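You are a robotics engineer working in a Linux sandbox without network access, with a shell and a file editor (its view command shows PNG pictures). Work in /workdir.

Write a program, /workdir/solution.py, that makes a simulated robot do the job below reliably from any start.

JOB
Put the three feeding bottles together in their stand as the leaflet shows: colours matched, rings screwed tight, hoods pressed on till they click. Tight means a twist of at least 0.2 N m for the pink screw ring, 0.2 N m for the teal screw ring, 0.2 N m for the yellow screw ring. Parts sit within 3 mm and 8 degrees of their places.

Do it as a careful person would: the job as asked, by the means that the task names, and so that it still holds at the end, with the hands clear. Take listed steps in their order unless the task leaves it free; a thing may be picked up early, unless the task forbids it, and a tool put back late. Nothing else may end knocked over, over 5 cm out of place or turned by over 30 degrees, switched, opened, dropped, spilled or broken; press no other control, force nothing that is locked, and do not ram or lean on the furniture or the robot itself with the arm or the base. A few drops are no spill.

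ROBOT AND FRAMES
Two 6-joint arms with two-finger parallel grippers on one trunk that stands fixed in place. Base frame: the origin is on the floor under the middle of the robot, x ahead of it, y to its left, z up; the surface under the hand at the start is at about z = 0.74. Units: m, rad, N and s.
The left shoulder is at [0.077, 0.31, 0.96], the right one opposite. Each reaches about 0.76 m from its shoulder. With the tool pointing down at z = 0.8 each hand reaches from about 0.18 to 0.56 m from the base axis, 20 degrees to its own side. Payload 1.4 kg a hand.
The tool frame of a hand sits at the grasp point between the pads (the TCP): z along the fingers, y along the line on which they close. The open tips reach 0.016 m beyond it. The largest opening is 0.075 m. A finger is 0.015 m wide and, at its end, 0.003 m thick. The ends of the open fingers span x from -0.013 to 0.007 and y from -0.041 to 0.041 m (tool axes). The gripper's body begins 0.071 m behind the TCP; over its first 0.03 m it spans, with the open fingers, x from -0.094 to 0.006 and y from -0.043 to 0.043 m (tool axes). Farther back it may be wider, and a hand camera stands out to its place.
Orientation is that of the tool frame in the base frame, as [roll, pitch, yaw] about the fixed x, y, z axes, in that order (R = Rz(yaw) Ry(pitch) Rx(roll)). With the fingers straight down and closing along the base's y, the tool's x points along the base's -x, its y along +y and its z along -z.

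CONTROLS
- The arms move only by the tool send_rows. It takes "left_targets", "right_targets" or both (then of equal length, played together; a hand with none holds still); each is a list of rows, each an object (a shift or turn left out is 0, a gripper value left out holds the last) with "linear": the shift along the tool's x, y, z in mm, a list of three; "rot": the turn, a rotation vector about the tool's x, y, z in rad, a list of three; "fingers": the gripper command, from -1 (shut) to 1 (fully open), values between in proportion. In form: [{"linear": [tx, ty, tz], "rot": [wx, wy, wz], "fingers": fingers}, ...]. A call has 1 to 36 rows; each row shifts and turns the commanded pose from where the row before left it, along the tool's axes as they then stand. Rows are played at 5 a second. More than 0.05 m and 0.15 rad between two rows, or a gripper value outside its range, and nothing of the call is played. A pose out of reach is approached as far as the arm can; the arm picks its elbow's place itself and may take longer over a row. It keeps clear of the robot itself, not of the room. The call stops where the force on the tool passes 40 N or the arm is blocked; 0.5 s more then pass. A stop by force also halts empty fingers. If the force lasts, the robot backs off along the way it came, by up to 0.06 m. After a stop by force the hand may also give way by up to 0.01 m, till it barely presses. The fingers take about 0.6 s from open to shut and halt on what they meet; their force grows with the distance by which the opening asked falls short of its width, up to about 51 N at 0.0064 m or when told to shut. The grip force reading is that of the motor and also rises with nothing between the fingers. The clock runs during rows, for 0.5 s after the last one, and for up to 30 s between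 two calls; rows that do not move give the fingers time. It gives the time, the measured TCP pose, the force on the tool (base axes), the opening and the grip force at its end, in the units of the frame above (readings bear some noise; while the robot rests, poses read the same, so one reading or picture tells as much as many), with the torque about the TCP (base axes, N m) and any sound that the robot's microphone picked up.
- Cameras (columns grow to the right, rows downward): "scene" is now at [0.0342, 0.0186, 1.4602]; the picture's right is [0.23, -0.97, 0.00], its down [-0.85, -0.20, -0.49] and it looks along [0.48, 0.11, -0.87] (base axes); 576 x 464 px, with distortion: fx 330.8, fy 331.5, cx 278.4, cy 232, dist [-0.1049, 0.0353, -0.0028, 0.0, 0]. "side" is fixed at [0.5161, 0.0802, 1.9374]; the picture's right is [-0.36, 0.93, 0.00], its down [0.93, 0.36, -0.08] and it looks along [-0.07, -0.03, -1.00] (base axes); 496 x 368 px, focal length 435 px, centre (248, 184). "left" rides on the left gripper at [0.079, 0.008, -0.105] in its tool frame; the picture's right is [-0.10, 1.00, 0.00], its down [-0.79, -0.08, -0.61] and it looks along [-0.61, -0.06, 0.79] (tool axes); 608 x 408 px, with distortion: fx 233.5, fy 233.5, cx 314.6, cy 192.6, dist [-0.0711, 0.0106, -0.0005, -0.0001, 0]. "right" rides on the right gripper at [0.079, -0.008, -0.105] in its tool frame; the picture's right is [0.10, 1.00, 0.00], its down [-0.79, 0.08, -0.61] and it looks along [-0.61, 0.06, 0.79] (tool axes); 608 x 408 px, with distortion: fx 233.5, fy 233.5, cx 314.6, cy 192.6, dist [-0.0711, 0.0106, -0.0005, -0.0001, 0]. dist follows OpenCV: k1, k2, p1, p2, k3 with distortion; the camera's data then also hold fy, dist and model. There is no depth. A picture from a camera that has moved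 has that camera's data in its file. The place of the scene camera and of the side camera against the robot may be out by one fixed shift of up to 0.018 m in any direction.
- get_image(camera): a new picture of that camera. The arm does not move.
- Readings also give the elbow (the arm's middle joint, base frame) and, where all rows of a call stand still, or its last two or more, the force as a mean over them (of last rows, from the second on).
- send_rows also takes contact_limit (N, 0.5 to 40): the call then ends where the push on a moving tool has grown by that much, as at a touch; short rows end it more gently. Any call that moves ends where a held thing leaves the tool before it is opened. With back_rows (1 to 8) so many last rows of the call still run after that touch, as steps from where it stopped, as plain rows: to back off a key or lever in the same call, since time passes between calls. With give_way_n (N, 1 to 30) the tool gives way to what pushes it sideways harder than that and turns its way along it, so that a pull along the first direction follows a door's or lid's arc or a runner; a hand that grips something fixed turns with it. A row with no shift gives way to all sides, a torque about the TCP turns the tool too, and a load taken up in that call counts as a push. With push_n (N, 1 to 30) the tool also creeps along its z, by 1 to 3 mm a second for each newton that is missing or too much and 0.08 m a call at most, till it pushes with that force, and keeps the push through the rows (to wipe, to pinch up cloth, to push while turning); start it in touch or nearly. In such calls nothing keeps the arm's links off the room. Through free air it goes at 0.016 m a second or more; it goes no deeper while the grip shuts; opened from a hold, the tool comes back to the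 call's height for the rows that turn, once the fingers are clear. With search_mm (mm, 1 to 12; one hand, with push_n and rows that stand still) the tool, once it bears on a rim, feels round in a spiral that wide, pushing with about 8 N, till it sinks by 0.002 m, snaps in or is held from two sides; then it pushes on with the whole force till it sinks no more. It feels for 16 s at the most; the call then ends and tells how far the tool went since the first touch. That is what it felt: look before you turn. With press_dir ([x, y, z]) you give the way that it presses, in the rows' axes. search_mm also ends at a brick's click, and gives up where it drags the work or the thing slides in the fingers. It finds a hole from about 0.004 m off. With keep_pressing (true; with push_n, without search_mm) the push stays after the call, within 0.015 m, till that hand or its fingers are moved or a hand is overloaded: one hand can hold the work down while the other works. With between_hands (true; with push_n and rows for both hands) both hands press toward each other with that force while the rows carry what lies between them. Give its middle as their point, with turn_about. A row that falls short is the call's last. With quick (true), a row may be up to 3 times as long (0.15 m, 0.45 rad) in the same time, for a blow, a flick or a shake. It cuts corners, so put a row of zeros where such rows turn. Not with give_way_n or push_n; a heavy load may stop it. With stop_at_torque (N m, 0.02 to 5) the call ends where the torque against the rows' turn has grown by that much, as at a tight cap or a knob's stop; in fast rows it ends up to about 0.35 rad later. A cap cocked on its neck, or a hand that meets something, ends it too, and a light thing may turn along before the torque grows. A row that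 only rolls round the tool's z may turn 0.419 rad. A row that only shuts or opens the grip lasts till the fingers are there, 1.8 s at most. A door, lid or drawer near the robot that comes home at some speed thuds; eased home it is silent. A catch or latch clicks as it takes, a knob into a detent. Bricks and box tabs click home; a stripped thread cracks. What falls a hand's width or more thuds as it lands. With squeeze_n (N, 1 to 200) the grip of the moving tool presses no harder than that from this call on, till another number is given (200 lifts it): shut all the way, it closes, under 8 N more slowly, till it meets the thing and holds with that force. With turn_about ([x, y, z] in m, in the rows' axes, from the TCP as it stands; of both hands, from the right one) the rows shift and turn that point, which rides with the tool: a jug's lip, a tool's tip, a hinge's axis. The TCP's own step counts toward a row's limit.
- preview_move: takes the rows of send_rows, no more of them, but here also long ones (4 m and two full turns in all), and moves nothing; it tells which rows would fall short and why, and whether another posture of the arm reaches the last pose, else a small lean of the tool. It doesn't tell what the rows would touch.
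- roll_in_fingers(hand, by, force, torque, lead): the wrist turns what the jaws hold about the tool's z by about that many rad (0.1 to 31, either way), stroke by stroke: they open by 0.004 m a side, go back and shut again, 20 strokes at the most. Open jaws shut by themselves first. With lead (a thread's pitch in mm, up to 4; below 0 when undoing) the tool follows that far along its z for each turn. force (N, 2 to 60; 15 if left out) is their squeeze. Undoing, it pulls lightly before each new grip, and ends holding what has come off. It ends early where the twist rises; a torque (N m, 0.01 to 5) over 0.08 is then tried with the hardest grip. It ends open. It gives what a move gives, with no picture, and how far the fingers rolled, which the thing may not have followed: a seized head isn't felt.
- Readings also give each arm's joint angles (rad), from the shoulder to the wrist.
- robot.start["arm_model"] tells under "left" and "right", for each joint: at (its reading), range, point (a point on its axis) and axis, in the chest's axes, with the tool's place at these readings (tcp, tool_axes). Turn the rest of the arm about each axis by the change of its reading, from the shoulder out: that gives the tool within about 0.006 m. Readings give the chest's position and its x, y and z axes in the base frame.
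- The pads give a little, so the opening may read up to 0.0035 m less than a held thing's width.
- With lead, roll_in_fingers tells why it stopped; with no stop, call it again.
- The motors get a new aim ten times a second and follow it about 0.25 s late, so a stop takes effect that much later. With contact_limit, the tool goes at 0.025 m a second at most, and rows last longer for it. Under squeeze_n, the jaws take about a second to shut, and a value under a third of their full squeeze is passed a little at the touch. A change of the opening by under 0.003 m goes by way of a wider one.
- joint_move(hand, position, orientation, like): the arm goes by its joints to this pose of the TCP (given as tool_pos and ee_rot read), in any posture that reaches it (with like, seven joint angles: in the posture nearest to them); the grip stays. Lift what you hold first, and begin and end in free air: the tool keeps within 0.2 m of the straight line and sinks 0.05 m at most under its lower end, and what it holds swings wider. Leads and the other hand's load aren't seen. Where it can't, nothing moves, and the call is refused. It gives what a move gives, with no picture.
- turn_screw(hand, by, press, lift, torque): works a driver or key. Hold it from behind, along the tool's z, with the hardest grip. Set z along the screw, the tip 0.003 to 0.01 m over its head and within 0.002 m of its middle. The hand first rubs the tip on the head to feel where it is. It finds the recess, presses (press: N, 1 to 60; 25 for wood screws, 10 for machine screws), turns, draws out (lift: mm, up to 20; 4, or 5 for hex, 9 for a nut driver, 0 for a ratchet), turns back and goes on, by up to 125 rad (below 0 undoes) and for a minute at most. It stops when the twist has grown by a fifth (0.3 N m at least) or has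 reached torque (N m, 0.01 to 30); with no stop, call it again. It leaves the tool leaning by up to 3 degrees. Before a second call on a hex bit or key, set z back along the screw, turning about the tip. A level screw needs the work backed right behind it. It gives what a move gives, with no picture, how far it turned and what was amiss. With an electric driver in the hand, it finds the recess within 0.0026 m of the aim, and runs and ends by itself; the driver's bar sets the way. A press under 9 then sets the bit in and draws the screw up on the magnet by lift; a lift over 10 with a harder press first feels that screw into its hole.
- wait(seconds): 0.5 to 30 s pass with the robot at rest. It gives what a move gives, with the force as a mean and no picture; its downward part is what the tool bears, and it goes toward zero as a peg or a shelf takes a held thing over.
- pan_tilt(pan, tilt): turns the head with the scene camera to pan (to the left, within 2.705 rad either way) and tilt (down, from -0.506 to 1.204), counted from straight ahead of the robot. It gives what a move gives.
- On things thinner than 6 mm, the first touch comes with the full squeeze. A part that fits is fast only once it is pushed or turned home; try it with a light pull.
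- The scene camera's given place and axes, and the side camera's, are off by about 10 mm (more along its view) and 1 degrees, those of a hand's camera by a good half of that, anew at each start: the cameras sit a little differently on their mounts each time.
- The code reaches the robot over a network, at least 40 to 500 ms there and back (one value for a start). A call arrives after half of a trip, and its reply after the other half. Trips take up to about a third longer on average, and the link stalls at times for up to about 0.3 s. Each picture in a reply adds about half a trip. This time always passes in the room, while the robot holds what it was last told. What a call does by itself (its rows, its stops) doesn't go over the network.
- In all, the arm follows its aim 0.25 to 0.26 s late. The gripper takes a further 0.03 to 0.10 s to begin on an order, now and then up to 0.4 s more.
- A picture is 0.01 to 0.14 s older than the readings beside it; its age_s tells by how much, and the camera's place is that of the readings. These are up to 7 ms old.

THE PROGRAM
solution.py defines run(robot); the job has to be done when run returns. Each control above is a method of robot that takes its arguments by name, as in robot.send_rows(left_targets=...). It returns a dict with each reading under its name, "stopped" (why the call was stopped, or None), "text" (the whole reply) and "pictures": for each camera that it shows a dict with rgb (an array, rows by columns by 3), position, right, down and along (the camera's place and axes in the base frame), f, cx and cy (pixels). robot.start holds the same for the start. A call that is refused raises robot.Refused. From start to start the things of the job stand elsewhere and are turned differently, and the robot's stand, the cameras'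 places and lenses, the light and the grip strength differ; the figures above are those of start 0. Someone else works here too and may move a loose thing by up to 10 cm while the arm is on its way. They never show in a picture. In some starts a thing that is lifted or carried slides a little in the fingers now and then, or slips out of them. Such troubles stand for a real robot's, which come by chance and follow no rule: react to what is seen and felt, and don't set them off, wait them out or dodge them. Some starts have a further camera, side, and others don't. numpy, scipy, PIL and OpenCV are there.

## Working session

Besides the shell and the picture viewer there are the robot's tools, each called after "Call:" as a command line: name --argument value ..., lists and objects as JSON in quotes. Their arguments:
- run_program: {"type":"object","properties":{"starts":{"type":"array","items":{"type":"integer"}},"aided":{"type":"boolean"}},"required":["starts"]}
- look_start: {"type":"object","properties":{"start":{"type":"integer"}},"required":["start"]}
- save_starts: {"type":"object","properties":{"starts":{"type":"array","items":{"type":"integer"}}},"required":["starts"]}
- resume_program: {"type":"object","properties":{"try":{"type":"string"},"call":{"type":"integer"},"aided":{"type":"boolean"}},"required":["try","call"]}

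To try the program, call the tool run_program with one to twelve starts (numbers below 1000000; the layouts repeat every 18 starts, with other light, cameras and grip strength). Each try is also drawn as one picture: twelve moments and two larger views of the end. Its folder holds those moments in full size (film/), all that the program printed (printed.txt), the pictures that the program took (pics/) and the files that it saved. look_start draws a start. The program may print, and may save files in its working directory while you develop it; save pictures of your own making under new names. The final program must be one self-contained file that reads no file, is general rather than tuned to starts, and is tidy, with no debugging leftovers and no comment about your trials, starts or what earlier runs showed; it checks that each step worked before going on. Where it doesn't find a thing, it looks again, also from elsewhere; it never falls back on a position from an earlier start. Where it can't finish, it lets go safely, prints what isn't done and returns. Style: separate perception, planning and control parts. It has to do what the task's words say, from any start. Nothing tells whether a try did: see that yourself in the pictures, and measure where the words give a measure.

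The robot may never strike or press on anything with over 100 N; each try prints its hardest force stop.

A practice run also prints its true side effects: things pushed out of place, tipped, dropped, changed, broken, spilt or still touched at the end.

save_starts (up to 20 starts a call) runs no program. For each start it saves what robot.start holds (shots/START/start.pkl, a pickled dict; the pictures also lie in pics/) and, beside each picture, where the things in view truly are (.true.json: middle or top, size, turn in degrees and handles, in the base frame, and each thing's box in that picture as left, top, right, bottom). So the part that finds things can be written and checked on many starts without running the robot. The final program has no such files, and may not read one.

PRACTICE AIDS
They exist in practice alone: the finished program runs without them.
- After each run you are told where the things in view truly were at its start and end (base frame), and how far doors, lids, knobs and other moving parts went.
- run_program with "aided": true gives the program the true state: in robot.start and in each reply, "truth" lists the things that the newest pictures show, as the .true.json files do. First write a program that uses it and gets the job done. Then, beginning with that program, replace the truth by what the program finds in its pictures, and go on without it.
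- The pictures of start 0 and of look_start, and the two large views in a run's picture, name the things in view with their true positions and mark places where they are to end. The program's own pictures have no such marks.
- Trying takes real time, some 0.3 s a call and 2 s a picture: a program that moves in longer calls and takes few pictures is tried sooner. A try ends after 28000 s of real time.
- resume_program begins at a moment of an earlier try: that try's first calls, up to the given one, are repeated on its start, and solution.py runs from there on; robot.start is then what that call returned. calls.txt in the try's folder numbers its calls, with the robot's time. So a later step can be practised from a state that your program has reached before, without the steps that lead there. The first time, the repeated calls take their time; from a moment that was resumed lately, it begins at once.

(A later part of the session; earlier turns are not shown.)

```bash
cd /workdir && sed -n 420,861p src/b_see.py
```

```text
                contrast = ramp(norm(sample(picture.lab, inside) - sample(picture.lab, outside)), 2, 10)
                member = picture.classes[colour]
                ending = sample(member, inside - self.fringe * normals) - sample(member, outside) * (not self.any_edge)
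                scores = ((contrast + ending - 1) * sample(shown, outside)).mean(1)
                best = deltas[np.argsort(0.005 * (deltas @ inv(self.prior) * deltas).sum(1) - scores)[:50]]
                self.delta, covariance = best.mean(0), 1.5 * np.cov(best.T)
        return covariance

    def _outline(self):
        """Points of the visible outline for each colour: on the thing, in the picture, and outward normals."""
        own = self._sketch()
        if not own:
            return
        window = Window(self.picture, own, 4)
        pose = self.start @ small_move(self.delta)
        farthest = max(patch.depth for patch in own)
        cover = window.depth(self.others + [patch._replace(depth=0) for patch in own
                                            if not patch.sharp and patch.depth < farthest])
        cover = cv2.erode(np.where(window.cut(self.picture.valid), cover, 0), np.ones((5, 5), np.uint8))
        for colour in sorted({patch.colour for patch in own if patch.sharp}):
            patches = [patch for patch in own if patch.sharp and patch.colour == colour]
            depth = window.depth(patches)
            clear = np.isfinite(depth) & (depth <= cover)
            if colour == self.thing.colour and clear.any():
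                self.fill = window.cut(self.picture.classes[colour])[clear].mean()
            first = np.concatenate([patch.points for patch in patches])
            second = np.concatenate([part for patch in patches for part in (patch.points[1:], patch.points[:1])])
            ends = np.r_[0, np.cumsum(norm(second - first))]
            spacing = max(2.5 * norm(pose[:3, 3]) / self.picture.focal, self.thing.shape.radius / 60)
            along = np.interp(np.arange(0, ends[-1] - 1e-9, spacing), ends, np.arange(len(ends)))
            edge = along.astype(int)
            points = first[edge] + (along - edge)[:, None] * (second - first)[edge]
            seen = carry(pose, points)
            pixels = self.picture.to_pixels(seen)
            tangents = (self.picture.to_pixels(carry(pose, second)) - self.picture.to_pixels(carry(pose, first)))[edge]
            normals = tangents[:, ::-1] * (1, -1) / (norm(tangents)[:, None] + 1e-9)
            keep = np.isinf(pick_pixels(depth, pixels + 1.8 * normals - window.low))
            keep &= pick_pixels(cover, pixels - window.low) > norm(seen)
            alike = np.less(*(window.depth([patch for patch in self.others if (patch.colour == colour) == same])
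                              for same in (True, False)))
            keep &= ~pick_pixels(alike, pixels + 3 * normals - window.low)
            if keep.any():
                yield colour, points[keep], pixels[keep], normals[keep]

    def _edges(self, colour, pixels, normals, spreads):
        """Offsets along the normals to the edges at which a colour class ends; NaN where there is none."""
        reach = np.ceil(min(2.5 * spreads.max(), 14)) + 3
        steps = np.arange(-reach - self.fringe, reach + 0.1, 0.5)
        lines = pixels[:, None] + steps[:, None] * normals[:, None]
        slope = norm(np.gradient(sample(self.picture.lab, lines, cv2.INTER_CUBIC), axis=1))
        member = sample(self.picture.classes[colour], lines)
        within = np.maximum(ndimage.maximum_filter1d(member, 5),
                            0.8 * ndimage.maximum_filter1d(member, 5 + 2 * self.fringe, origin=self.fringe))
        ending = within[:, :-6] - ndimage.minimum_filter1d(member, 7)[:, 6:]
        before, here, after, steps = slope[:, 2:-4], slope[:, 3:-3], slope[:, 4:-2], steps[3:-3]
        ending = np.maximum(ending, 0.7 * self.any_edge * ramp(here, 0.3, 0.9))
        score = np.sqrt(here) * ending * ((here >= before) & (here > after) & (ending > 0.3))
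        score *= np.exp(-0.25 * (steps / spreads[:, None]) ** 2)
        best = np.arange(len(pixels)), score.argmax(1)
        fine = 0.25 * (before - after)[best] / np.minimum((before - 2 * here + after)[best], -1e-6)
        return np.where(score[best] > 0.05, steps[best[1]] + fine, np.nan)

    def _refine(self, covariance):
        """Robust Gauss-Newton steps; a seventh unknown takes up blur that swells the whole outline."""
        stiffness = np.pad(inv(self.prior), (0, 1))
        stiffness[6, 6] = 1 / 0.3**2
        for _ in range(6):
            rows, offsets, widest = [], [], 0.0
            for colour, points, pixels, normals in self._outline():
                jacobian = self._pixel_jacobian(points, normals)
                spreads = np.sqrt(((jacobian @ covariance) * jacobian).sum(1) + 1)
                rows.append(np.c_[jacobian, np.ones(len(points))])
                offsets.append(self._edges(colour, pixels, normals, spreads))
                widest = max(widest, np.median(spreads))
            found = np.isfinite(np.concatenate(offsets + [[]]))
            if found.sum() < 10:
                self.support, self.in_view = 0.0, self.in_view * (len(found) > 15)
                return
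            rows, state = np.concatenate(rows)[found], np.r_[self.delta, 0]
            targets = np.concatenate(offsets)[found] + rows @ state
            for scale in (2 * widest, widest, widest / 2, 0.6):
                weights = 1 / (1 + ((targets - rows @ state) / scale) ** 2) / self.EDGE_NOISE**2
                system, pull = rows.T @ (rows * weights[:, None]), rows.T @ (weights * targets)
                state = np.linalg.solve(system + stiffness, pull)
            moved = abs(rows[:, :6] @ (state[:6] - self.delta)).max()
            self.delta, covariance = state[:6], covariance / 5
            self.support = (abs(targets - rows @ state) < 1.0).sum() / len(found)
            if moved < 0.7:
                break
        share = system[:6, 6] / (system[6, 6] + stiffness[6, 6])
        information, pull = system[:6, :6] - np.outer(share, system[6, :6]), pull[:6] - share * pull[6]
        misjudged_range = 0.015 * np.r_[inv(self.start)[:3, 3], 0, 0, 0] * (self.thing.kind not in ("stand", "gripper"))
        model_error = np.diag(self.MODEL_ERROR * self.ROUGHNESS.get(self.thing.kind, 1)) ** 2
        soften = inv(np.eye(6) + information @ (model_error + np.outer(misjudged_range, misjudged_range)))
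        self.information, self.pull = soften @ information, soften @ pull
        likely = np.linalg.solve(self.information + stiffness[:6, :6], self.pull)
        self.surprise = likely @ stiffness[:6, :6] @ likely


# ======================================================================================
# Perception: the world
# ======================================================================================

def stated_pose(data):
    """The pose of a camera as its picture states it."""
    pose = shift(data["position"])
    pose[:3, :3] = Rotation.from_matrix(np.c_[data["right"], data["down"], data["along"]]).as_matrix()
    return pose


def read_tool(readings, hand):
    """The pose of a tool as its motors read it, from the arm's base."""
    pose = shift(np.array(readings[hand + "_tool_pos"]) - ARM_BASE[hand])
    pose[:3, :3] = Rotation.from_euler("xyz", readings[hand + "_ee_rot"]).as_matrix()
    return pose


Guess = namedtuple("Guess", "gain kind pose rest")
Sighting = namedtuple("Sighting", "picture others pose")


class World:
    """All that is believed about the table, the things on it and the robot's true poses."""

    def __init__(self):
        self.belief = Filter()
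        self.tools = {hand: Tool(self.belief, hand) for hand in HANDS}
        self.grippers = {hand: Thing(self.belief, "gripper", "dark") for hand in HANDS}
        for hand in HANDS:
            self.grippers[hand].place(self.tools[hand], np.eye(4), 0, 0)
        self.cameras = {}
        self.table = None
        self.leaflet = Thing(self.belief, "leaflet", "white")
        self.stand = Thing(self.belief, "stand", "white")
        self.trays = [Thing(self.belief, kind, "grey") for kind in ("tube tray", "post tray")]
        self.parts = [Thing(self.belief, kind, {"straw": "blue", "teat": "white"}.get(kind, colour))
                      for kind in STEPS for colour in COLOURS]
        self.things = [self.leaflet, self.stand] + self.trays + self.parts

    def part(self, kind, colour):
        return next(part for part in self.parts if (part.kind, part.colour) == (kind, colour))

    def well(self, colour):
        """The pose of a bottle that stands in the well of a colour."""
        return self.stand.pose @ shift(np.r_[np.array(WELLS[colour]) * MM, BOTTLE_IN_WELL])

    def parts_at(self, pose):
        """The parts that have been put into the well below a pose."""
        return [part for part in self.parts if part.rides_on(self.stand) and norm((part.position - pose[:3, 3])[:2]) < 0.03]

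    def covered(self, thing):
        cover = {"straw": "teat", "teat": "hood", "ring": "hood"}.get(thing.kind)
        return thing.rides_on(self.stand) and any(part.kind == cover for part in self.parts_at(thing.pose))

    def follow(self, readings):
        for hand in HANDS:
            joints = solve_joints(read_tool(readings, hand))
            if np.isfinite(joints).all():
                self.tools[hand].follow(joints)
            self.grippers[hand].shape = gripper_shape(round(readings[hand + "_finger_gap"] / MM * 2) / 2)

    def develop(self, name, data):
        """Make a picture of what a camera gave; its first one tells how the camera is mounted."""
        if name not in self.cameras:
            self.cameras[name] = Camera(self.belief)
            if name in HANDS:
                tool = self.tools[name]
                read = shift(ARM_BASE[name]) @ link_frames(tool.reading)[-1]
                self.cameras[name].place(tool, inv(read) @ stated_pose(data), 5, 0.7)
            else:
                self.cameras[name].place(None, stated_pose(data), 14, 1.2)
        self.cameras[name].picture = Picture(data, self.cameras[name])
        return self.cameras[name].picture

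    def backdrop(self, picture, leave_out, near=None):
        """Patches of the known things; with near, only of those in about the same line of sight."""
        to_camera, patches = inv(picture.camera.pose), []
        for other in self.things + list(self.grippers.values()):
            if other.known and other not in leave_out:
                seen = to_camera @ other.pose
                if near is not None:
                    a, b = seen[:3, 3], (to_camera @ near.pose)[:3, 3]
                    if norm(a / norm(a) - b / norm(b)) > other.shape.radius / norm(a) + near.shape.radius / norm(b) + 0.1:
                        continue
                patches += sketch(picture, other.shape, other.colour, seen)
        return patches

    def fit(self, picture, thing, slack=0.0):
        """Fit a thing, with more doubt about its pose if slack is given; also gives how the filter's errors move it."""
        jacobian = adjoint(inv(thing.pose)) @ (thing.motion() - picture.camera.motion())
        prior = jacobian @ self.belief.covariance @ jacobian.T + slack
        roam = np.any(slack) and thing.parent is not None
        return Fit(picture, thing, self.backdrop(picture, [thing], thing), prior, roam), jacobian

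    def measure(self, picture, thing, slack=0.0, rival=None):
        """Fit a thing and take the fit in if it is good and beats its rival; gives the better of the two."""
        fit, jacobian = self.fit(picture, thing, slack)
        if not fit.beats(rival):
            return rival or fit
        thing.loosen(slack)
        self.belief.update(jacobian, fit.information, fit.pull)
        thing.misses, thing.times_seen = 0, thing.times_seen + 1
        thing.sightings = thing.sightings[-3:] + [Sighting(picture, fit.others, inv(picture.camera.pose) @ thing.pose)]
        return fit

    def seen_askew(self, picture, part):
        """Whether a part is seen at its seat, and the pose in which it is seen if it lies askew there."""
        straight = self.measure(picture, part)
        askew = self.fit(picture, part, part.spread((5, 5, 6), (11, 11, 4)))[0]
        if not askew.beats(straight):
            return straight.good, None
        poses = np.array([part.pose, part.pose @ small_move(askew.delta)])
        apart = norm(np.subtract(*picture.project(carry(poses, part.shape.points)))) * norm(askew.start[:3, 3]) / picture.focal
        return True, poses[1] if apart.mean() > 3 * MM else None

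    def track(self, picture, leave_out=()):
        """Measure the known things, the largest in the picture first; gives those that were seen."""
        eye = picture.camera.position
        known = sorted((thing for thing in self.things
                        if thing.known and thing not in (self.leaflet, *leave_out) and not self.covered(thing)),
                       key=lambda thing: norm(thing.position - eye) / thing.shape.radius)
        for thing in known:
            if isinstance(thing.parent, Tool):
                thing.loosen(thing.spread((0.3, 0.1, 0.5), 0.5, np.zeros(3)))
        fits = {thing: self.measure(picture, thing) for thing in known}
        for thing in known:
            if (isinstance(thing.parent, Tool) or not fits[thing].good) and fits[thing].in_view > 0.3:
                fits[thing] = self.measure(picture, thing, self.slack(thing), fits[thing])
            if not fits[thing].good and fits[thing].in_view > 0.6:
                thing.misses += 1
        return {thing for thing in known if fits[thing].good}

    @staticmethod
    def slack(thing):
        """How a thing may have been nudged, or have slid in the fingers, since it was last seen."""
        if isinstance(thing.parent, Tool):
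            return thing.spread((4, 1, 5), (6, 12, 6), np.zeros(3))
        return thing.spread((4, 4, 0.3), (0, 0, 3)) * (thing.parent is None)

    def find_turn(self, picture, collar):
        """Measure a collar that may have turned any way round its bottle; tells whether it was seen."""
        others, seen = self.backdrop(picture, [collar], collar), inv(picture.camera.pose) @ collar.pose
        turns = spin(Z, np.arange(-90, 90, 6) * DEG)
        gains = [best_shift(picture, own, others, 2)[1] if (own := sketch(picture, collar.shape, collar.colour, seen @ turn))
                 else 0 for turn in turns]
        if max(gains) < 100:
            return False
        collar.change_axes(turns[np.argmax(gains)])
        return self.measure(picture, collar, collar.spread(0, (0, 0, 4))).good

    def find_table(self, picture):
        """The table top as the rectangle that holds the most wood: its pose and its half sizes."""
        xs, ys = np.arange(0.05, 1.3, 5 * MM), np.arange(-0.9, 1.2, 5 * MM)
        spots = np.stack(np.meshgrid(xs, ys, [TABLE], indexing="ij"), -1)[:, :, 0]
        covered = np.maximum(picture.classes["grey"], picture.classes["white"])
        evidence = (np.maximum(picture.classes["wood"], 0.4 * covered) - 0.5) * picture.valid

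        def best_run(values):
            total = np.cumsum(values - 1)
            end = np.argmax(total - np.minimum.accumulate(total))
            return slice(np.argmin(total[:end + 1]), end + 1)

        def rectangle(turn):
            pixels = picture.project(carry(turn, spots))
            wood = sample(evidence, pixels)
            across = best_run(wood[abs(xs - 0.65) < 0.3].sum(0))
            along = best_run(wood[:, across].sum(1))
            corners = np.c_[xs[along][[0, -1]], ys[across][[0, -1]], [TABLE] * 2]
            return wood[along, across].sum(), turn @ shift(corners.mean(0)), np.ptp(corners, axis=0)[:2] / 2

        self.table = max(map(rectangle, spin(Z, np.arange(-10, 10, 0.5) * DEG)), key=lambda tried: tried[0])[1:]

    def find_leaflet(self, picture):
        """The leaflet is where its lower outline parts white paper from wood."""
        def outline(inset):
            bottom = [(0, y, inset) for y in np.linspace(-200, 200, 16)]
            sides = [(0, side * (211 - inset), z) for side in (-1, 1) for z in np.linspace(10, 140, 8)]
            return carry(LEAFLET_LEAN, np.array(bottom + sides) * MM)

        pose = self.table[0]
        for step, inset in ((15 * MM, 14), (1 * MM, 5)):
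            offsets = np.array(list(product(np.arange(-20, 21) * step, np.arange(-20, 21) * step, [0])))
            poses = combine(pose, shift(offsets), spin(Z, np.arange(-4, 5) * inset / 4 * DEG))
            paper = pick_pixels(picture.classes["white"], picture.project(carry(poses, outline(inset))))
            wood = pick_pixels(picture.classes["wood"], picture.project(carry(poses, outline(-inset))))
            scores = (paper * wood).sum(1)
            pose = small_move(np.mean([delta_of(good) for good in poses[scores >= 0.97 * scores.max()]], 0))
        self.leaflet.place(None, pose, 0, 0)

    def inside_table(self, points):
        """How far points lie inside the edges of the table."""
        pose, half = self.table
        return (half - abs(carry(inv(pose), points)[..., :2])).min(-1)

    def ground(self, point):
        """The height of the surface on which a part at this point would rest."""
        for thing in [self.stand] + self.trays:
            top = thing.shape.pieces[0].points.max(0)
            if thing.known and (abs(carry(inv(thing.pose), point)[0, :2]) < top[:2]).all():
                return TABLE + top[2]
        return TABLE

    def plausible(self, point):
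        if self.inside_table(point)[0] < -0.01 or min(norm((point - base)[:2]) for base in ARM_BASE.values()) > 0.9:
            return False
        behind = carry(inv(self.leaflet.pose), point)[0]
        return behind[0] < -0.005 or abs(behind[1]) > 0.21 + 0.3 * behind[0]

    def over_table(self, picture):
        """The picture with every colour class blanked where it shows neither the table nor what is on it."""
        pose, half = self.table
        top = Shape([slab(*(2 * half / MM + 10), [0, 40], 1)])
        mask = np.zeros(picture.valid.shape, np.float32)
        for patch in sketch(picture, top, None, inv(picture.camera.pose) @ pose):
            cv2.fillConvexPoly(mask, patch.pixels.astype(np.int32), 1)
        blanked = copy(picture)
        blanked.classes = {colour: member * mask for colour, member in picture.classes.items()}
        return blanked

    def seeds(self, picture, colour, size, others):
        """Pixels in the middle of blobs of a colour that no known thing explains."""
        free = picture.classes[colour] * picture.valid
        for patch in others:
            if patch.colour == colour:
                cv2.fillConvexPoly(free, np.round(patch.pixels).astype(np.int32), 0)
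                cv2.polylines(free, [np.round(patch.pixels).astype(np.int32)], True, 0, 4)
        radius = size * picture.focal / (picture.camera.position[2] - TABLE + 0.1)
        step = max(1, int(radius / 3))
        dense = ndimage.gaussian_filter(cv2.blur(free, (step, step))[::step, ::step], radius / step / 2)
        peaks = np.argwhere((dense == ndimage.maximum_filter(dense, int(2 * radius / step) | 1)) & (dense > 0.12))
        peaks = peaks[np.argsort(-dense[tuple(peaks.T)])][:, ::-1] * step
        return list(peaks.astype(float))

    def guesses(self, picture, thing, seed, others):
        """The best pose near a seed pixel for each way in which the thing may rest."""
        to_camera, shape = inv(picture.camera.pose), thing.shape
        family = [(thing, np.eye(4))] + [(part, inv(thing.pose) @ part.pose) for part in self.parts if part.rides_on(thing)]
        for rest in RESTS.get(thing.kind, [UPRIGHT]) if thing.may_have_fallen else usual_rests(thing.kind):
            leaning = spin(X, rest[0] * DEG)
            lift = -carry(leaning, shape.points)[:, 2].min()

            def attempt(yaw, pixel, reach):
                point = picture.on_level(pixel, TABLE + lift)
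                if point is None or self.inside_table(point)[0] < -0.06:
                    return 0, 0, yaw, pixel, None
                if thing.kind in STEPS:
                    point = picture.on_level(pixel, self.ground(point) + lift)
                pose = shift(point) @ spin(Z, yaw) @ leaning
                own = [patch for member, offset in family
                       for patch in sketch(picture, member.shape, member.colour, to_camera @ pose @ offset)]
                if not own:
                    return 0, 0, yaw, pixel, None
                pixels = reach * shape.radius * picture.focal / norm(point - picture.camera.position)
                moved, gain, share = best_shift(picture, own, others, int(np.clip(pixels, 2, 60)))
                return gain, share, yaw, pixel + moved, pose

            if rest[0] % 180 or thing is self.stand:
                yaws = np.arange(0, 360, 18)
            else:
                yaws = np.arange(0, 180 if thing.kind == "collar" or thing in self.trays else 1, 15)
            rough = sorted((attempt(yaw * DEG, seed, 0.8) for yaw in yaws), key=lambda tried: -tried[0])
            best = max(rough[:1] + [attempt(yaw, pixel, 0.2) for _, share, yaw, pixel, _ in rough[:4] if share > 0.05],
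                       key=lambda tried: tried[0])
            for turn in (6, 3, 0):
                if best[1] > 0.05:
                    turns = {-turn, 0, turn} if len(yaws) > 1 else {0}
                    best = max((attempt(best[2] + t * DEG, best[3], 0.15) for t in turns), key=lambda tried: tried[0])
            if best[1] > 0.12 and self.plausible(best[4][:3, 3]):
                yield Guess(best[0], thing.kind, best[4], rest)

    def search(self, picture, wanted):
        """Look all over a picture for things; gives those found."""
        found = set()
        for colour in dict.fromkeys(thing.colour for thing in wanted):
            group = [thing for thing in wanted if thing.colour == colour]
            absent = [thing for thing in self.things if any(thing is other or thing.rides_on(other) for other in group)]
            others = self.backdrop(picture, absent)
            kinds = {thing.kind: thing for thing in sorted(group, key=lambda thing: thing.may_have_fallen)}
            size = min(thing.shape.radius for thing in group) * 0.7
            guesses = []
            for seed in self.seeds(picture, colour, size, others)[:25]:
                span = 5 * size * picture.focal / (picture.camera.position[2] - TABLE)
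                near = [patch for patch in others
                        if (patch.pixels.min(0) < seed + span).all() and (patch.pixels.max(0) > seed - span).all()]
                for thing in kinds.values():
                    guesses += self.guesses(picture, thing, seed, near)
            for guess in sorted(guesses, key=lambda guess: -guess.gain):
                away = {thing: norm(thing.position - guess.pose[:3, 3]) if thing.known else 0.11
                        for thing in group if thing.kind == guess.kind and thing not in found}
                free = [thing for thing in away if away[thing] < thing.leeway]
                if free and self.adopt(picture, min(free, key=away.get), guess, set(absent) - found):
                    found.add(min(free, key=away.get))
        return found

    def adopt(self, picture, thing, guess, absent):
        """Move a thing to a guessed pose if that explains more fresh pixels than before and its outline fits."""
        def explained(sighting, pose):
            own = sketch(sighting.picture, thing.shape, thing.colour, sighting.pose @ inv(thing.pose) @ pose)
            return np.array(best_shift(sighting.picture, own, sighting.others, 4)[1:] if own else (0, 0))

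        sightings = [Sighting(picture, self.backdrop(picture, absent), inv(picture.camera.pose) @ thing.pose)]
        close = norm(thing.position - guess.pose[:3, 3]) < 2 * thing.shape.radius
        if thing.misses < 2 and close:
            sightings += thing.sightings
        old, new = (sum(explained(sighting, pose)[0] for sighting in sightings) for pose in (thing.pose, guess.pose))
        if explained(sightings[0], guess.pose)[1] < 0.12 or thing.known and new < 1.05 * old + 10:
            return False
        before = dict(vars(thing)), self.belief.covariance.copy()
        _, tilt_spread, height_spread = guess.rest
        thing.times_seen *= close
        thing.place(None, guess.pose, (20, 20, height_spread), (tilt_spread, tilt_spread, 8))
        if self.measure(picture, thing).good:
            return True
        vars(thing).update(before[0])
        self.belief.covariance = before[1]
        return False

    @staticmethod
    def orient_tray(tray):
        """A tray's outline is the same when turned round; the edges of its fixtures tell which way it stands."""
        half_turn, votes = spin(Z, np.pi), 0
        for picture, _, pose in tray.sightings:
            edges = np.minimum(np.hypot(*np.gradient(picture.lab[..., 0])), 2) * picture.classes["grey"]
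            for sign, tried in ((1, pose), (-1, pose @ half_turn)):
                votes += sign * sum(pick_pixels(edges, patch.pixels).mean()
                                    for patch in sketch(picture, tray.shape, tray.colour, tried) if not patch.sharp)
        if votes < 0:
            tray.change_axes(half_turn)
            tray.sightings = [sighting._replace(pose=sighting.pose @ half_turn) for sighting in tray.sightings]

    def discover(self, picture, review=()):
        """Search a picture for whatever is lost, large things first, and for better poses of the things under review."""
        found, picture = set(), self.over_table(picture)
        for group in ([self.stand], self.trays, self.parts):
            wanted = [thing for thing in group if thing.parent is None and (thing.lost or thing in review)]
            found |= self.search(picture, wanted)
            if group is self.trays:
                for tray in self.trays:
                    self.orient_tray(tray)
        return found
```

```bash
cd /workdir && cat src/c_plan.py
```

```text
# ======================================================================================
# Planning: collisions
# ======================================================================================

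def lattice(xs, ys, zs, step):
    return np.array(list(product(*(np.linspace(a, b, 1 + int(np.ceil((b - a) / step))) for a, b in (xs, ys, zs)))))


def finger_section(z):
    """Back, front and thickness of a finger at a depth along the tool's z, all in millimetres."""
    depths, *columns = np.array(FINGER[::-1]).T
    return [np.interp(z, depths, column) for column in columns]


def hand_cloud():
    """Points on the shut gripper, and the way each one goes as it opens."""
    finger = np.concatenate([lattice((back, front), (0, thickness), (z, z), 16)
                             for z in (16, 12, 6, 0, -7, -15, -24, -31, -38, -46, -54)
                             for back, front, thickness in [finger_section(z)]])
    body = np.concatenate([lattice((-94, 6), (-46, 46), (-70, -70), 20), lattice((20, 60), (-10, 10), (-104, -104), 20),
                           lattice((-9, 15), (-16, 16), (-18, 8), 16) + CAMERA_AT,
                           revolve([(33, z) for z in (-90, -112, -135)], np.arange(8) * np.pi / 4) - 44 * X])
    sides = np.repeat([0.5, -0.5, 0], [len(finger), len(finger), len(body)])
    return np.r_[finger, finger * (1, -1, 1), body] * MM, sides[:, None] * Y


HAND_CLOUD, HAND_OPENING = hand_cloud()
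WRIST_CLOUD = lattice((-35, 110), (-42, 42), (-38, 100), 45) * MM
FOREARM_CLOUD = lattice((60, 210), (-38, 38), (20, 20), 38) * MM
ROOMY = 26 * MM
# one arm waits in this posture while the other works
PARKED = {"left": np.array([0.5, -0.6, 0.1, 0.9, 0, 0]), "right": np.array([0, -0.6, 0.1, 0.9, 0, 0])}


class Terrain:
    """A height map of all that stands still, widened step by step to give rough distances."""

    CELL = 2 * MM
    CORNER = np.array([-0.05, -0.75])
    SIZE = np.array([600, 925])
    WIDENINGS = (1, 1, 2, 3, 5)
    DISTANCES = np.float32([-1, 1 * MM, 3 * MM, 6 * MM, 11 * MM, 19 * MM])
    TRUNK = block((-50, 165), (-500, 500), (0, 850)).points * MM

    def __init__(self, world, leave_out=(), towers=None):
        """With towers, the bottles are taken to stand in their wells already, up to that height."""
        table, half = world.table
        solids = [carry(table, block((-1, 1), (side * half[1], side * 1.5), (0, 2)).points) for side in (-1, 1)]
        for thing in world.things:
            if thing.known and thing not in leave_out and not isinstance(thing.parent, Tool):
                solids += np.split(carry(thing.pose, thing.shape.points), thing.shape.starts[1:-1])
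        if towers:
            solids += [world.well(colour)[:3, 3] * (1, 1, 0) + solid([(0.03, towers)]).points for colour in COLOURS]
        levels = [np.full(self.SIZE, TABLE, np.float32)]
        for points in sorted(solids + [self.TRUNK], key=lambda points: points[:, 2].max()):
            cells = ((points[:, :2] - self.CORNER) / self.CELL * 16).astype(np.int32)[:, ::-1]
            cv2.fillConvexPoly(levels[0], cv2.convexHull(cells), max(points[:, 2].max(), TABLE), shift=4)
        for cells in self.WIDENINGS:
            disc = np.hypot(*np.ogrid[-cells:cells + 1, -cells:cells + 1]) < cells + 0.3
            levels.append(cv2.dilate(levels[-1], disc.view(np.uint8)))
        self.levels = np.stack(levels, -1)

    def heights(self, points):
        cells = np.clip((points[..., :2] - self.CORNER) / self.CELL + 0.5, 0, self.SIZE - 1).astype(np.int32)
        return self.levels[cells[..., 0], cells[..., 1]]

    def clearance(self, points, upward=1.0):
        """The least distance of each cloud of points from the terrain; headroom counts upward times."""
        headroom = (points[..., 2:].astype(np.float32) - self.heights(points)).min(-2)
        return np.minimum(np.maximum(upward * headroom, self.DISTANCES).min(-1), ROOMY)


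# ======================================================================================
# Planning: ways to hold each part
# ======================================================================================

@dataclass(frozen=True)
class Site:
    """A place on a part at which the fingers may close, in millimetres and degrees."""
    at: tuple
    width: float
    opening: float
    tip: float
    cost: float = 0.0
    seat_tilt: float = -1.0
    turn: float = 0.0
    roll: float = 0.0
    floored: bool = False

    @property
    def contact(self):
        """The site as seen from the tool."""
        return np.array([-2, 0, 16 - self.tip]) * MM

    @property
    def frame(self):
        return shift(np.array(self.at) * MM) @ spin(Z, self.turn * DEG) @ spin(X, self.roll * DEG)

    def squared(self, pose):
        """A part's pose from the tool once the pads have centred it and turned it square to themselves."""
        site = pose @ self.frame
        squaring = about(site[:3, 3], small_move(np.r_[0, 0, 0, np.cross(site[:3, 1], Y)]))
        return shift(-site[1, 3] * Y) @ squaring @ pose

    def grasp(self, tilt):
        """The tool's pose on the part. Its tips pass the site by tip; if floored, they go no lower when tilted."""
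        corners = np.array([(x, 0, z) for z, *xs, _ in FINGER[:3] for x in xs]) * MM - self.contact
        lift = self.floored * max((corners @ (np.sin(tilt), 0, np.cos(tilt))).max() - self.tip * MM, 0)
        ahead = self.floored * 2.5 * MM * np.sin(tilt)
        return self.frame @ shift((ahead, 0, lift)) @ spin(Y, -tilt) @ DOWN @ shift(-self.contact)

    def fouls(self, points):
        """Whether points of the part, given from the tool, meet the gripper anywhere but at the pads."""
        x, y, z = points.T / MM
        back, front, thickness = finger_section(z)
        beside = (abs(y) > self.width / 2 + 2) & (abs(y) < self.opening / 2 + thickness + 2)
        return (((beside | (z < -48)) & (z < 17.5) & (x > back - 1.5) & (x < front + 1.5)).any()
                or norm(points / MM - CAMERA_AT).min() < 22)


SITES = {
    "bottle": [Site((0, 0, 26), 55, 75, tip=16, seat_tilt=100),
               Site((0, 0, 52), 42.6, 66, tip=8, cost=2, seat_tilt=100, floored=True)],
    "collar": [*(Site((0, 0, 23.5), 56, 75, tip=8, cost=abs(turn) / 30, seat_tilt=60, turn=turn)
                 for turn in range(-30, 31, 15)),
               *(Site((0, 0, 23.5), 56, 66, tip=5, cost=2.5, seat_tilt=60, turn=turn) for turn in (-57, -46, 46, 57)),
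               *(Site((48, 0, 17), 8, 30, tip=8, cost=4, seat_tilt=75, turn=turn) for turn in (0, 180)),
               *(Site((49.8, 0, -7.7), 9, 22, tip=6, cost=4, seat_tilt=90, turn=90 * side, roll=16 * side) for side in (-1, 1)),
               *(Site((radius * np.cos(angle * DEG), radius * np.sin(angle * DEG), 23.5), width, 26, tip=6, cost=3,
                      turn=angle + side, roll=roll) for angle in (45, 68, 90, 112, 135) for side in (-90, 90)
                 for roll, radius, width in ((-90, 25, 7), (0, 24, 9), (90, 25, 7)))],
    "straw": [Site((0, 0, 30), 41.4, 62, tip=10, seat_tilt=100),
              Site((0, 0, 30), 41.4, 52, tip=7, cost=2, seat_tilt=100),
              Site((0, 0, 37), 26.5, 42, tip=4, cost=5, seat_tilt=60, floored=True),
              *(Site((0, 0, height), 6.8, 26, tip=6, cost=cost) for height, cost in ((6, 3), (-5, 4))),
              *(Site((0, 11, 30), 21, 38, tip=5, cost=4, turn=90 + roll, roll=roll) for roll in (-90, 90))],
    "teat": [Site((0, 0, -8.5), 35.6, 58, tip=7.5, seat_tilt=66, floored=True),
             Site((0, 0, 12.5), 12.4, 36, tip=6, cost=3, floored=True)],
    "ring": [Site((0, 0, -0.5), 56.6, 75, tip=6, seat_tilt=48, floored=True),
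             Site((0, 0, -0.5), 56.6, 66, tip=6, cost=2, seat_tilt=48, floored=True)],
    "hood": [Site((0, 0, -8), 54, 75, tip=10, seat_tilt=42, floored=True),
             Site((0, 0, 6), 52.6, 75, tip=10, cost=2, floored=True)],
}
SQUEEZE = {"bottle": 40, "collar": 40, "straw": 15, "teat": 12, "ring": 30, "hood": 30}


def symmetries(kind):
    """The turns that leave a part looking the same."""
    return spin(Z, np.linspace(0, 2 * np.pi, 2 if kind == "collar" else 48, endpoint=False))


Holds = namedtuple("Holds", "sites poses costs seatable")


@lru_cache(None)
def holds(kind):
    """All holds on a kind of part; poses[hold, turn] runs over the part's symmetries."""
    mix = np.random.default_rng(0)
    body = np.concatenate([mix.dirichlet(np.full(len(piece.points), 1 / len(piece.points)), 400) @ piece.points
                           for piece in SHAPES[kind].pieces])
    found = [(site, site.grasp(tilt * DEG), site.cost + (tilt / 60) ** 2, abs(tilt) <= site.seat_tilt)
             for site in SITES[kind] for tilt in range(-132, 133, 12 if site.roll or site.cost > 2.5 and kind == "collar" else 6)]
    sites, poses, costs, seatable = zip(*[hold for hold in found if not hold[0].fouls(carry(inv(hold[1]), body))])
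    return Holds(sites, symmetries(kind) @ np.array(poses)[:, None], np.array(costs), np.array(seatable))


# ======================================================================================
# Planning: grasps, relays, views and paths
# ======================================================================================

class Trouble(Exception):
    """A step did not work out; the job looks again and tries anew."""


def backed_off(tools, distance):
    """Tool pose(s) raised in the plane of the pads."""
    way = Z - tools[..., 2, 1, None] * tools[..., :3, 1]
    return shift(distance * way / norm(way)[..., None]) @ tools


def posture_cost(joints):
    """Grows as joint readings near their ends, a straight elbow or a locked wrist; infinite past them."""
    spare = np.minimum(joints - JOINT_LOW, JOINT_HIGH - joints).min(-1)
    bend, side = joints[..., 2] - STRAIGHT_ELBOW, abs(joints[..., 4])
    cost = (2 * ramp(spare, 0.3, 0.05) ** 2 + 2.5 * ramp(bend, 0.6, 0.15) ** 2 + 3 * ramp(side, 0.3, 1.4) ** 2
            + 0.15 * joints[..., 5] ** 2 + 3 * ramp(joints[..., 1], -0.3, -0.9))
    return np.where((spare > 0.04) & (side < 1.4) & (abs(joints[..., 0]) < 1.45), cost, np.inf)


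def densify(joints, step):
    way = np.r_[0, np.cumsum(abs(np.diff(joints, axis=0)).max(1))]
    return resample(joints, way, np.linspace(0, way[-1], 2 + int(way[-1] / step)))


def press_limit(joints, wrench=PRESS):
    """How hard an arm can press before its command leads it so far that it counts as blocked."""
    tools = link_frames(joints)[:, -1, :3, 3]
    led = link_frames(joints + yielding(joints, tools, 15 * wrench))[:, -1, :3, 3]
    return 15 * GREATEST_LEAD / norm(led - tools)


def wedging(centre, side, share=1.0):
    """The motion that leans a bottle to a side, on the edge of its bottom, until it wedges in its well."""
    edge = centre * (1, 1, 0) + (TABLE + 6 * MM) * Z + 26.4 * MM * side
    return about(edge, spin(np.cross(Z, side), share * 6.5 * DEG))


def holding(side, press, moment=0.0):
    """The force that presses a leant bottle onto the edge of its bottom, and the moment that wedges it."""
    return np.r_[press * (0.1 * side - Z), moment * np.cross(Z, side)]


GREATEST_LEAD = 0.085
STROKE_OPENING = 0.07
Stroke = namedtuple("Stroke", "merit hand start angle press side")


class Planner:
    def __init__(self, world):
        self.world = world
        self.random = np.random.default_rng(1)

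    def clearance(self, terrain, hand, joints, gap, upward=1.0, load=None):
        """How far the arm, with its load, stays from everything else at each of several postures."""
        frames = self.world.tools[hand].frames(joints)
        gripper = carry(frames[:, 6], HAND_CLOUD + np.reshape(gap, (-1, 1, 1)) * HAND_OPENING)
        clouds = [gripper, carry(frames[:, 3], WRIST_CLOUD), carry(frames[:, 2], FOREARM_CLOUD)]
        if load is not None:
            clouds.append(carry(frames[:, 6] @ load.local, load.shape.points[:: 1 + len(load.shape.points) // 120]))
        other = HANDS[hand == "left"]
        own, others = frames[:, 2:, None, :3, 3], self.world.tools[other].frames(PARKED[other])[:, :3, 3]
        from_self = np.minimum(norm(own - others).min((1, 2)) - 0.15, frames[:, 3:, 0, 3].min(1) - 0.11)
        return np.minimum(terrain.clearance(np.concatenate(clouds, 1), upward), from_self)

    def costs(self, terrain, hand, tools, gaps, lift=0.03):
        """What it costs to bring the open fingers to each tool pose and to lift them away again."""
        tool, layout = self.world.tools[hand], tools.shape[:-2]
        tools, gaps = tools.reshape(-1, 4, 4), np.broadcast_to(gaps, layout).ravel()
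        out = np.where((abs(tools[:, 2, 1]) < 0.75) & (tools[:, 2, 2] < 0.2), 6 * tools[:, 2, 1] ** 2, np.inf)
        for weight, distance in ((1.0, 0.0), (0.3, lift)):
            chosen = np.flatnonzero(np.isfinite(out))
            joints = tool.solve(backed_off(tools[chosen], distance))
            out[chosen] += weight * posture_cost(joints - tool.offset)
            joints, chosen = joints[np.isfinite(out[chosen])], chosen[np.isfinite(out[chosen])]
            for first in range(0, len(chosen), 500):
                batch = slice(first, first + 500)
                room = self.clearance(terrain, hand, joints[batch], gaps[chosen[batch]], upward=4.0)
                out[chosen[batch]] += np.where(room > 2 * MM, weight * 1.5 * (ROOMY / np.maximum(room, MM) - 1), np.inf)
        return out.reshape(layout)

    def relay_poses(self, terrain, part, tilts):
        """Poses in which a part could be set down on free table, to be taken up anew."""
        def free(points, level):
            return (terrain.heights(points)[..., level] < TABLE + MM) & (self.world.inside_table(points) > 0.015)

        spots = lattice((0.24, 0.62), (-0.4, 0.75), (TABLE, TABLE), 0.012)
        spots = spots[free(spots, 5)]
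        around = revolve([(radius, 0) for radius in (0.04, 0.055, 0.07, 0.09)], np.arange(24) * np.pi / 12)
        merits = free(spots[:, None] + around, 2).mean(1) - np.maximum(*(norm(spots - base) for base in ARM_BASE.values()))
        poses = []
        for tilt in tilts:
            yaws = np.arange(0, 360 if tilt else 360 / len(symmetries(part.kind)), 45)
            for rest in spin(Z, yaws * DEG) @ spin(X, tilt * DEG):
                points = carry(rest, part.shape.points)
                merit = np.where(free(spots[:, None] + points[:: len(points) // 60], 4).all(1), merits, -np.inf)
                for _ in range(3 if len(yaws) > 1 else 6):
                    if np.isfinite(merit.max()):
                        spot = spots[np.argmax(merit)]
                        poses.append(shift(spot - points[:, 2].min() * Z) @ rest)
                        merit[norm(spots - spot) < 0.09] = -np.inf
        return np.reshape(poses, (-1, 4, 4))

    def nearest_rest(self, hand, part, gap):
        """The most nearly upright pose in which a held part can touch down on free table."""
        terrain = Terrain(self.world)
        poses = combine(self.relay_poses(terrain, part, range(0, 181, 15)), symmetries(part.kind)[::1 + 2 * (part.kind != "collar")])
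        costs = self.costs(terrain, hand, poses @ inv(part.local), gap)
        if not np.isfinite(costs).any():
            raise Trouble(f"no place to put the {part}")
        return poses[np.argmin(costs + 20 * tilt_of(poses))]

    def open_view(self, hand, load):
        """Where a hand's camera shows neither its own gripper nor its load."""
        camera, gripper = self.world.cameras[hand], self.world.grippers[hand]
        hidden = (~camera.picture.valid).astype(np.uint8)
        for thing in filter(None, (gripper, load)):
            for patch in sketch(camera.picture, thing.shape, None, inv(camera.local) @ thing.local):
                cv2.fillConvexPoly(hidden, patch.pixels.astype(np.int32), 1)
        hidden[[0, -1]] = hidden[:, [0, -1]] = 1
        return ~grow(hidden.view(bool), 10)

    def view(self, hand, points, gap, load=None, near=None, subject=(), distance=0.17, used=()):
        """Joints at which a hand's camera sees points from a distance: near a tool pose, away from the eyes used."""
        tool, camera, uniform = self.world.tools[hand], self.world.cameras[hand], self.random.uniform
        centre, count = points.mean(0), 1500
        heading = np.arctan2(*(centre - ARM_BASE[hand])[1::-1])
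        tools = (shift(centre + uniform((-0.17, -0.17, distance - 0.15), (0.17, 0.17, distance + 0.03), (count, 3)))
                 @ spin(Z, heading + uniform(-2, 2, count)) @ spin(Y, uniform(-1.1, 0.3, count))
                 @ spin(X, uniform(-0.5, 0.5, count)) @ DOWN)
        if near is not None:
            tools = np.r_[tools, shift(uniform((-0.08, -0.08, 0.01), (0.08, 0.08, 0.13), (count, 3))) @ near
                          @ spin(X, uniform(-0.3, 0.3, count)) @ spin(Y, uniform(-0.3, 0.3, count))]
        joints = tool.solve(tools)
        costs = 0.15 * posture_cost(joints - tool.offset) + (0.5 * norm(joints - tool.joints) if near is None
                                                             else 2 * norm(joints - np.nan_to_num(tool.solve(near))))
        tools, joints, costs = (values[np.isfinite(costs)] for values in (tools, joints, costs))
        eyes = (tools @ camera.local)[:, None, :3, 3]
        shown = pick_pixels(self.open_view(hand, load), camera.picture.to_pixels(carry(inv(tools @ camera.local), points)))
        rays = points + np.linspace(0.05, 0.8, 16)[:, None, None, None] * (eyes - points)
        shown &= (rays[..., 2] > Terrain(self.world, subject).heights(rays)[..., 0]).all(0)
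        costs += 8 * (1 - shown.mean(1)) + 3 * abs(norm(eyes[:, 0] - centre) / distance - 1)
        for eye in used:
            costs += 3 * ramp(norm(eyes[:, 0] - eye), 0.12, 0.02)
        best = np.argsort(costs)[:400]
        room = self.clearance(Terrain(self.world), hand, joints[best], gap, load=load)
        if not (room > 0.018).any():
            raise Trouble("no free view")
        return joints[best[room > 0.018][0]]

    def path(self, hand, goal, gap, load=None):
        """Closely spaced joints from here to a goal: straight if that is free, else up, across and down."""
        tool, terrain = self.world.tools[hand], Terrain(self.world)

        def climb(joints, height, stray):
            pose = tool.frames(joints)[-1]
            *drift, pitch = stray * self.random.normal((-0.02, 0, 0, -0.3), (0.05, 0.05, 0, 0.35))
            rises = np.arange(0, height - pose[2, 3], 0.015)[1:, None]
            pitching = about(pose[:3, 3], spin(spin(Z, joints[0])[:3, 1], pitch * ramp(rises[:, 0], 0, 0.12)))
            steps = tool.solve(shift(rises * Z + ramp(rises, 0.03, 0.12) * drift) @ pitching @ pose)
            steps = steps[np.isfinite(steps).all(1)] - tool.offset
            return np.vstack([joints, np.clip(steps, JOINT_LOW + 0.04, JOINT_HIGH - 0.04) + tool.offset])

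        best = np.inf, np.inf, None
        for trial in range(100):
            height = 0.76 + 0.025 * trial if trial < 14 else self.random.uniform(0.85, 1.12)
            joints = densify(np.r_[climb(tool.joints, height, trial >= 14), climb(goal, height, trial >= 14)[::-1]], 0.025)
            room = self.clearance(terrain, hand, joints, gap, load=load)
            way = np.r_[0, np.cumsum(norm(np.diff(tool.frames(joints)[:, -1, :3, 3], axis=0)))]
            lack = (np.minimum(ROOMY, np.minimum(room[0] + 0.3 * way, room[-1] + 0.3 * (way[-1] - way))) - room).max()
            best = min(best, (way[-1] + 50 * lack, lack, joints), key=lambda tried: tried[0])
            if best[1] < (3 if trial < 14 else 8) * MM:
                break
        if best[1] > 21 * MM:
            raise Trouble("no free path")
        return best[2]

    def stroke(self, hand, ring, angle, press, side):
        """The best way to turn a ring or hood clockwise by up to an angle, pressed down and leant to a side."""
        options, tool = holds(ring.kind), self.world.tools[hand]
        usable = options.seatable & np.array([site is SITES[ring.kind][0] for site in options.sites])
        tools = shift(ring.position) @ options.poses[usable, ::-1]
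        terrain, leant = Terrain(self.world, self.world.parts_at(ring.pose)), wedging(ring.position, side) @ tools
        costs = self.costs(terrain, hand, np.array([tools, leant]), STROKE_OPENING).max(0)
        costs += 6 * (tools[..., :3, 1] @ np.cross(Z, side)) ** 2
        strength = np.zeros(costs.shape)
        strength[costs < 14] = press_limit(tool.solve(leant[costs < 14]), holding(side, 1))
        step, best = 2 * np.pi / tools.shape[1], Stroke(-np.inf, hand, None, 0, 0, side)
        weakest, dearest = strength, costs
        for steps in range(1, 1 + min(int(np.ceil(angle / step)), 26)):
            jump = norm(tool.solve(np.roll(tools, -steps, 1)) - tool.solve(np.roll(tools, 1 - steps, 1))) > 0.45
            weakest = np.minimum(weakest, np.roll(strength, -steps, 1)) * ~jump
            dearest = np.maximum(dearest, np.roll(costs, -steps, 1))
            turn = min(steps * step, angle)
            merit = np.where(weakest > 0, np.log(turn) + 3 * np.minimum(weakest / press, 1) - 0.08 * dearest, -np.inf)
            index = np.unravel_index(np.argmax(merit), merit.shape)
            if merit[index] > best.merit:
                start = shift(-ring.position) @ tools[index]
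                best = Stroke(merit[index], hand, start, turn, min(weakest[index], press), side)
        return best


Pick = namedtuple("Pick", "cost hand site grasp")


class Route:
    """The cheapest way of a part to its seat: straight there, or set down on the table and taken anew."""

    RELAY_COST = 5.0
    SKEWS = [(x * DEG, z * DEG) for x in range(-30, 31, 10) for z in range(-30, 31, 10) if 0 < np.hypot(x, z) < 33]

    def __init__(self, planner, part, seat, when="now"):
        """When is "now", "later" (once the earlier steps are done) or "early" (to a relay that will be in reach later)."""
        self.planner, self.part, self.seat, self.holds = planner, part, seat, holds(part.kind)
        world, self.early = planner.world, when == "early"
        gone = [part] + [other for other in world.parts if when == "later" and STEPS.index(other.kind) < STEPS.index(part.kind)]
        towers = None if when == "now" else max(seat[2, 3] + part.shape.points[:, 2].max(), TABLE + 0.13)
        self.around_relays = Terrain(world, gone, towers)
        self.terrain = Terrain(world, gone) if self.early else self.around_relays
        self.around_seat = Terrain(world, gone + world.parts_at(seat))
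        self.gaps = np.array([[site.opening * MM] for site in self.holds.sites])
        self.entry = ENTRIES[part.kind].clear
        self.seating = {hand: self._reach(self.around_seat, hand, seat[None], self.holds.seatable, lift=self.entry)[0]
                        for hand in HANDS}

    def _reach(self, terrain, hand, poses, wanted=slice(None), stride=1, **options):
        """The cost of each hold on the part at each of its poses."""
        out = np.full((len(poses), len(self.gaps)), np.inf)
        tools = poses[:, None, None] @ self.holds.poses[wanted, ::stride]
        out[:, wanted] = self.planner.costs(terrain, hand, tools, self.gaps[wanted], **options).min(2)
        return out

    @cached_property
    def relays(self):
        """The relay poses, the cost from each to the seat, and for each hand the cost onward from each hold."""
        poses = self.planner.relay_poses(self.around_relays, self.part, [usual_rests(self.part.kind)[-1][0]])
        reach = {hand: self._reach(self.around_relays, hand, poses, stride=1 if self.part.kind == "collar" else 3)
                 for hand in HANDS}
        onward = self.seating
        for _ in range(2):
            rest = self.RELAY_COST + np.min([(reach[hand] + self.holds.costs + onward[hand]).min(1) for hand in HANDS], 0)
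            onward = {hand: np.vstack([self.seating[hand], reach[hand] + rest[:, None]]).min(0) for hand in HANDS}
        if self.early:
            onward = {hand: (reach[hand] + rest[:, None]).min(0, initial=np.inf) for hand in HANDS}
        return poses, rest, onward

    def picks(self, skews):
        """For each hand and skew: the grasps, and what it costs to take the part with each where it lies."""
        contacts = np.array([[site.contact] for site in self.holds.sites])
        widths = np.array([[site.width * MM] for site in self.holds.sites])
        for hand, (x, z) in product(HANDS, skews):
            if norm(self.part.position - ARM_BASE[hand]) < 0.85:
                grasps = self.holds.poses @ about(contacts, spin(X, x) @ spin(Z, z))
                tools = self.part.pose @ grasps
                costs = self.planner.costs(self.terrain, hand, tools, self.gaps) + self.holds.costs[:, None] + 20 * np.hypot(x, z)
                if self.planner.world.parts_at(self.part.pose):
                    costs += np.minimum(self.planner.costs(self.terrain, hand, tools, widths), 25)
                for tool in self.part.tried_grasps:
                    costs += 4 * ramp(np.linalg.norm(tools - tool, axis=(2, 3)), 0.7, 0.2)
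                yield hand, grasps, costs

    def best_pick(self, ready=None):
        def cheapest(onward):
            found = [Pick(np.inf, None, None, None)]
            for hand, grasps, costs in picks:
                total = costs + onward[hand][:, None] - 2 * (hand == ready)
                index = np.unravel_index(np.argmin(total), total.shape)
                found.append(Pick(total[index], hand, self.holds.sites[index[0]], grasps[index]))
            return min(found, key=lambda pick: pick.cost)

        def easiest():
            return min((costs.min() for *_, costs in picks), default=np.inf)

        picks = list(self.picks([(0, 0)]))
        if easiest() > 11:
            picks += self.picks(self.SKEWS)
        direct = cheapest(self.seating)
        return cheapest(self.relays[2]) if self.early or direct.cost > easiest() + self.RELAY_COST + 2 else direct

    def best_goal(self, hand, site):
        """Where to take the part as it lies in the hand: a pose, and whether that is its seat."""
        def cheapest(terrain, poses, extra, **options):
            poses = poses[:, None] @ symmetries(self.part.kind)
            costs = self.planner.costs(terrain, hand, poses @ inv(self.part.local), site.opening * MM, **options) + extra
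            return (costs.min(), poses.reshape(-1, 4, 4)[np.argmin(costs)]) if costs.size else (np.inf, None)

        fit_to_seat = site.seat_tilt > 0 and np.pi - tilt_of(self.part.local) < (site.seat_tilt + 10) * DEG
        seated = cheapest(self.around_seat, self.seat[None], 0 if fit_to_seat and not self.early else np.inf, lift=self.entry)
        relayed = cheapest(self.terrain, self.relays[0], self.relays[1][:, None]) if seated[0] > self.RELAY_COST + 2 else seated
        if min(seated[0], relayed[0]) == np.inf:
            return self.planner.nearest_rest(hand, self.part, site.opening * MM), False
        return (seated[1], True) if seated[0] <= relayed[0] else (relayed[1], False)
```

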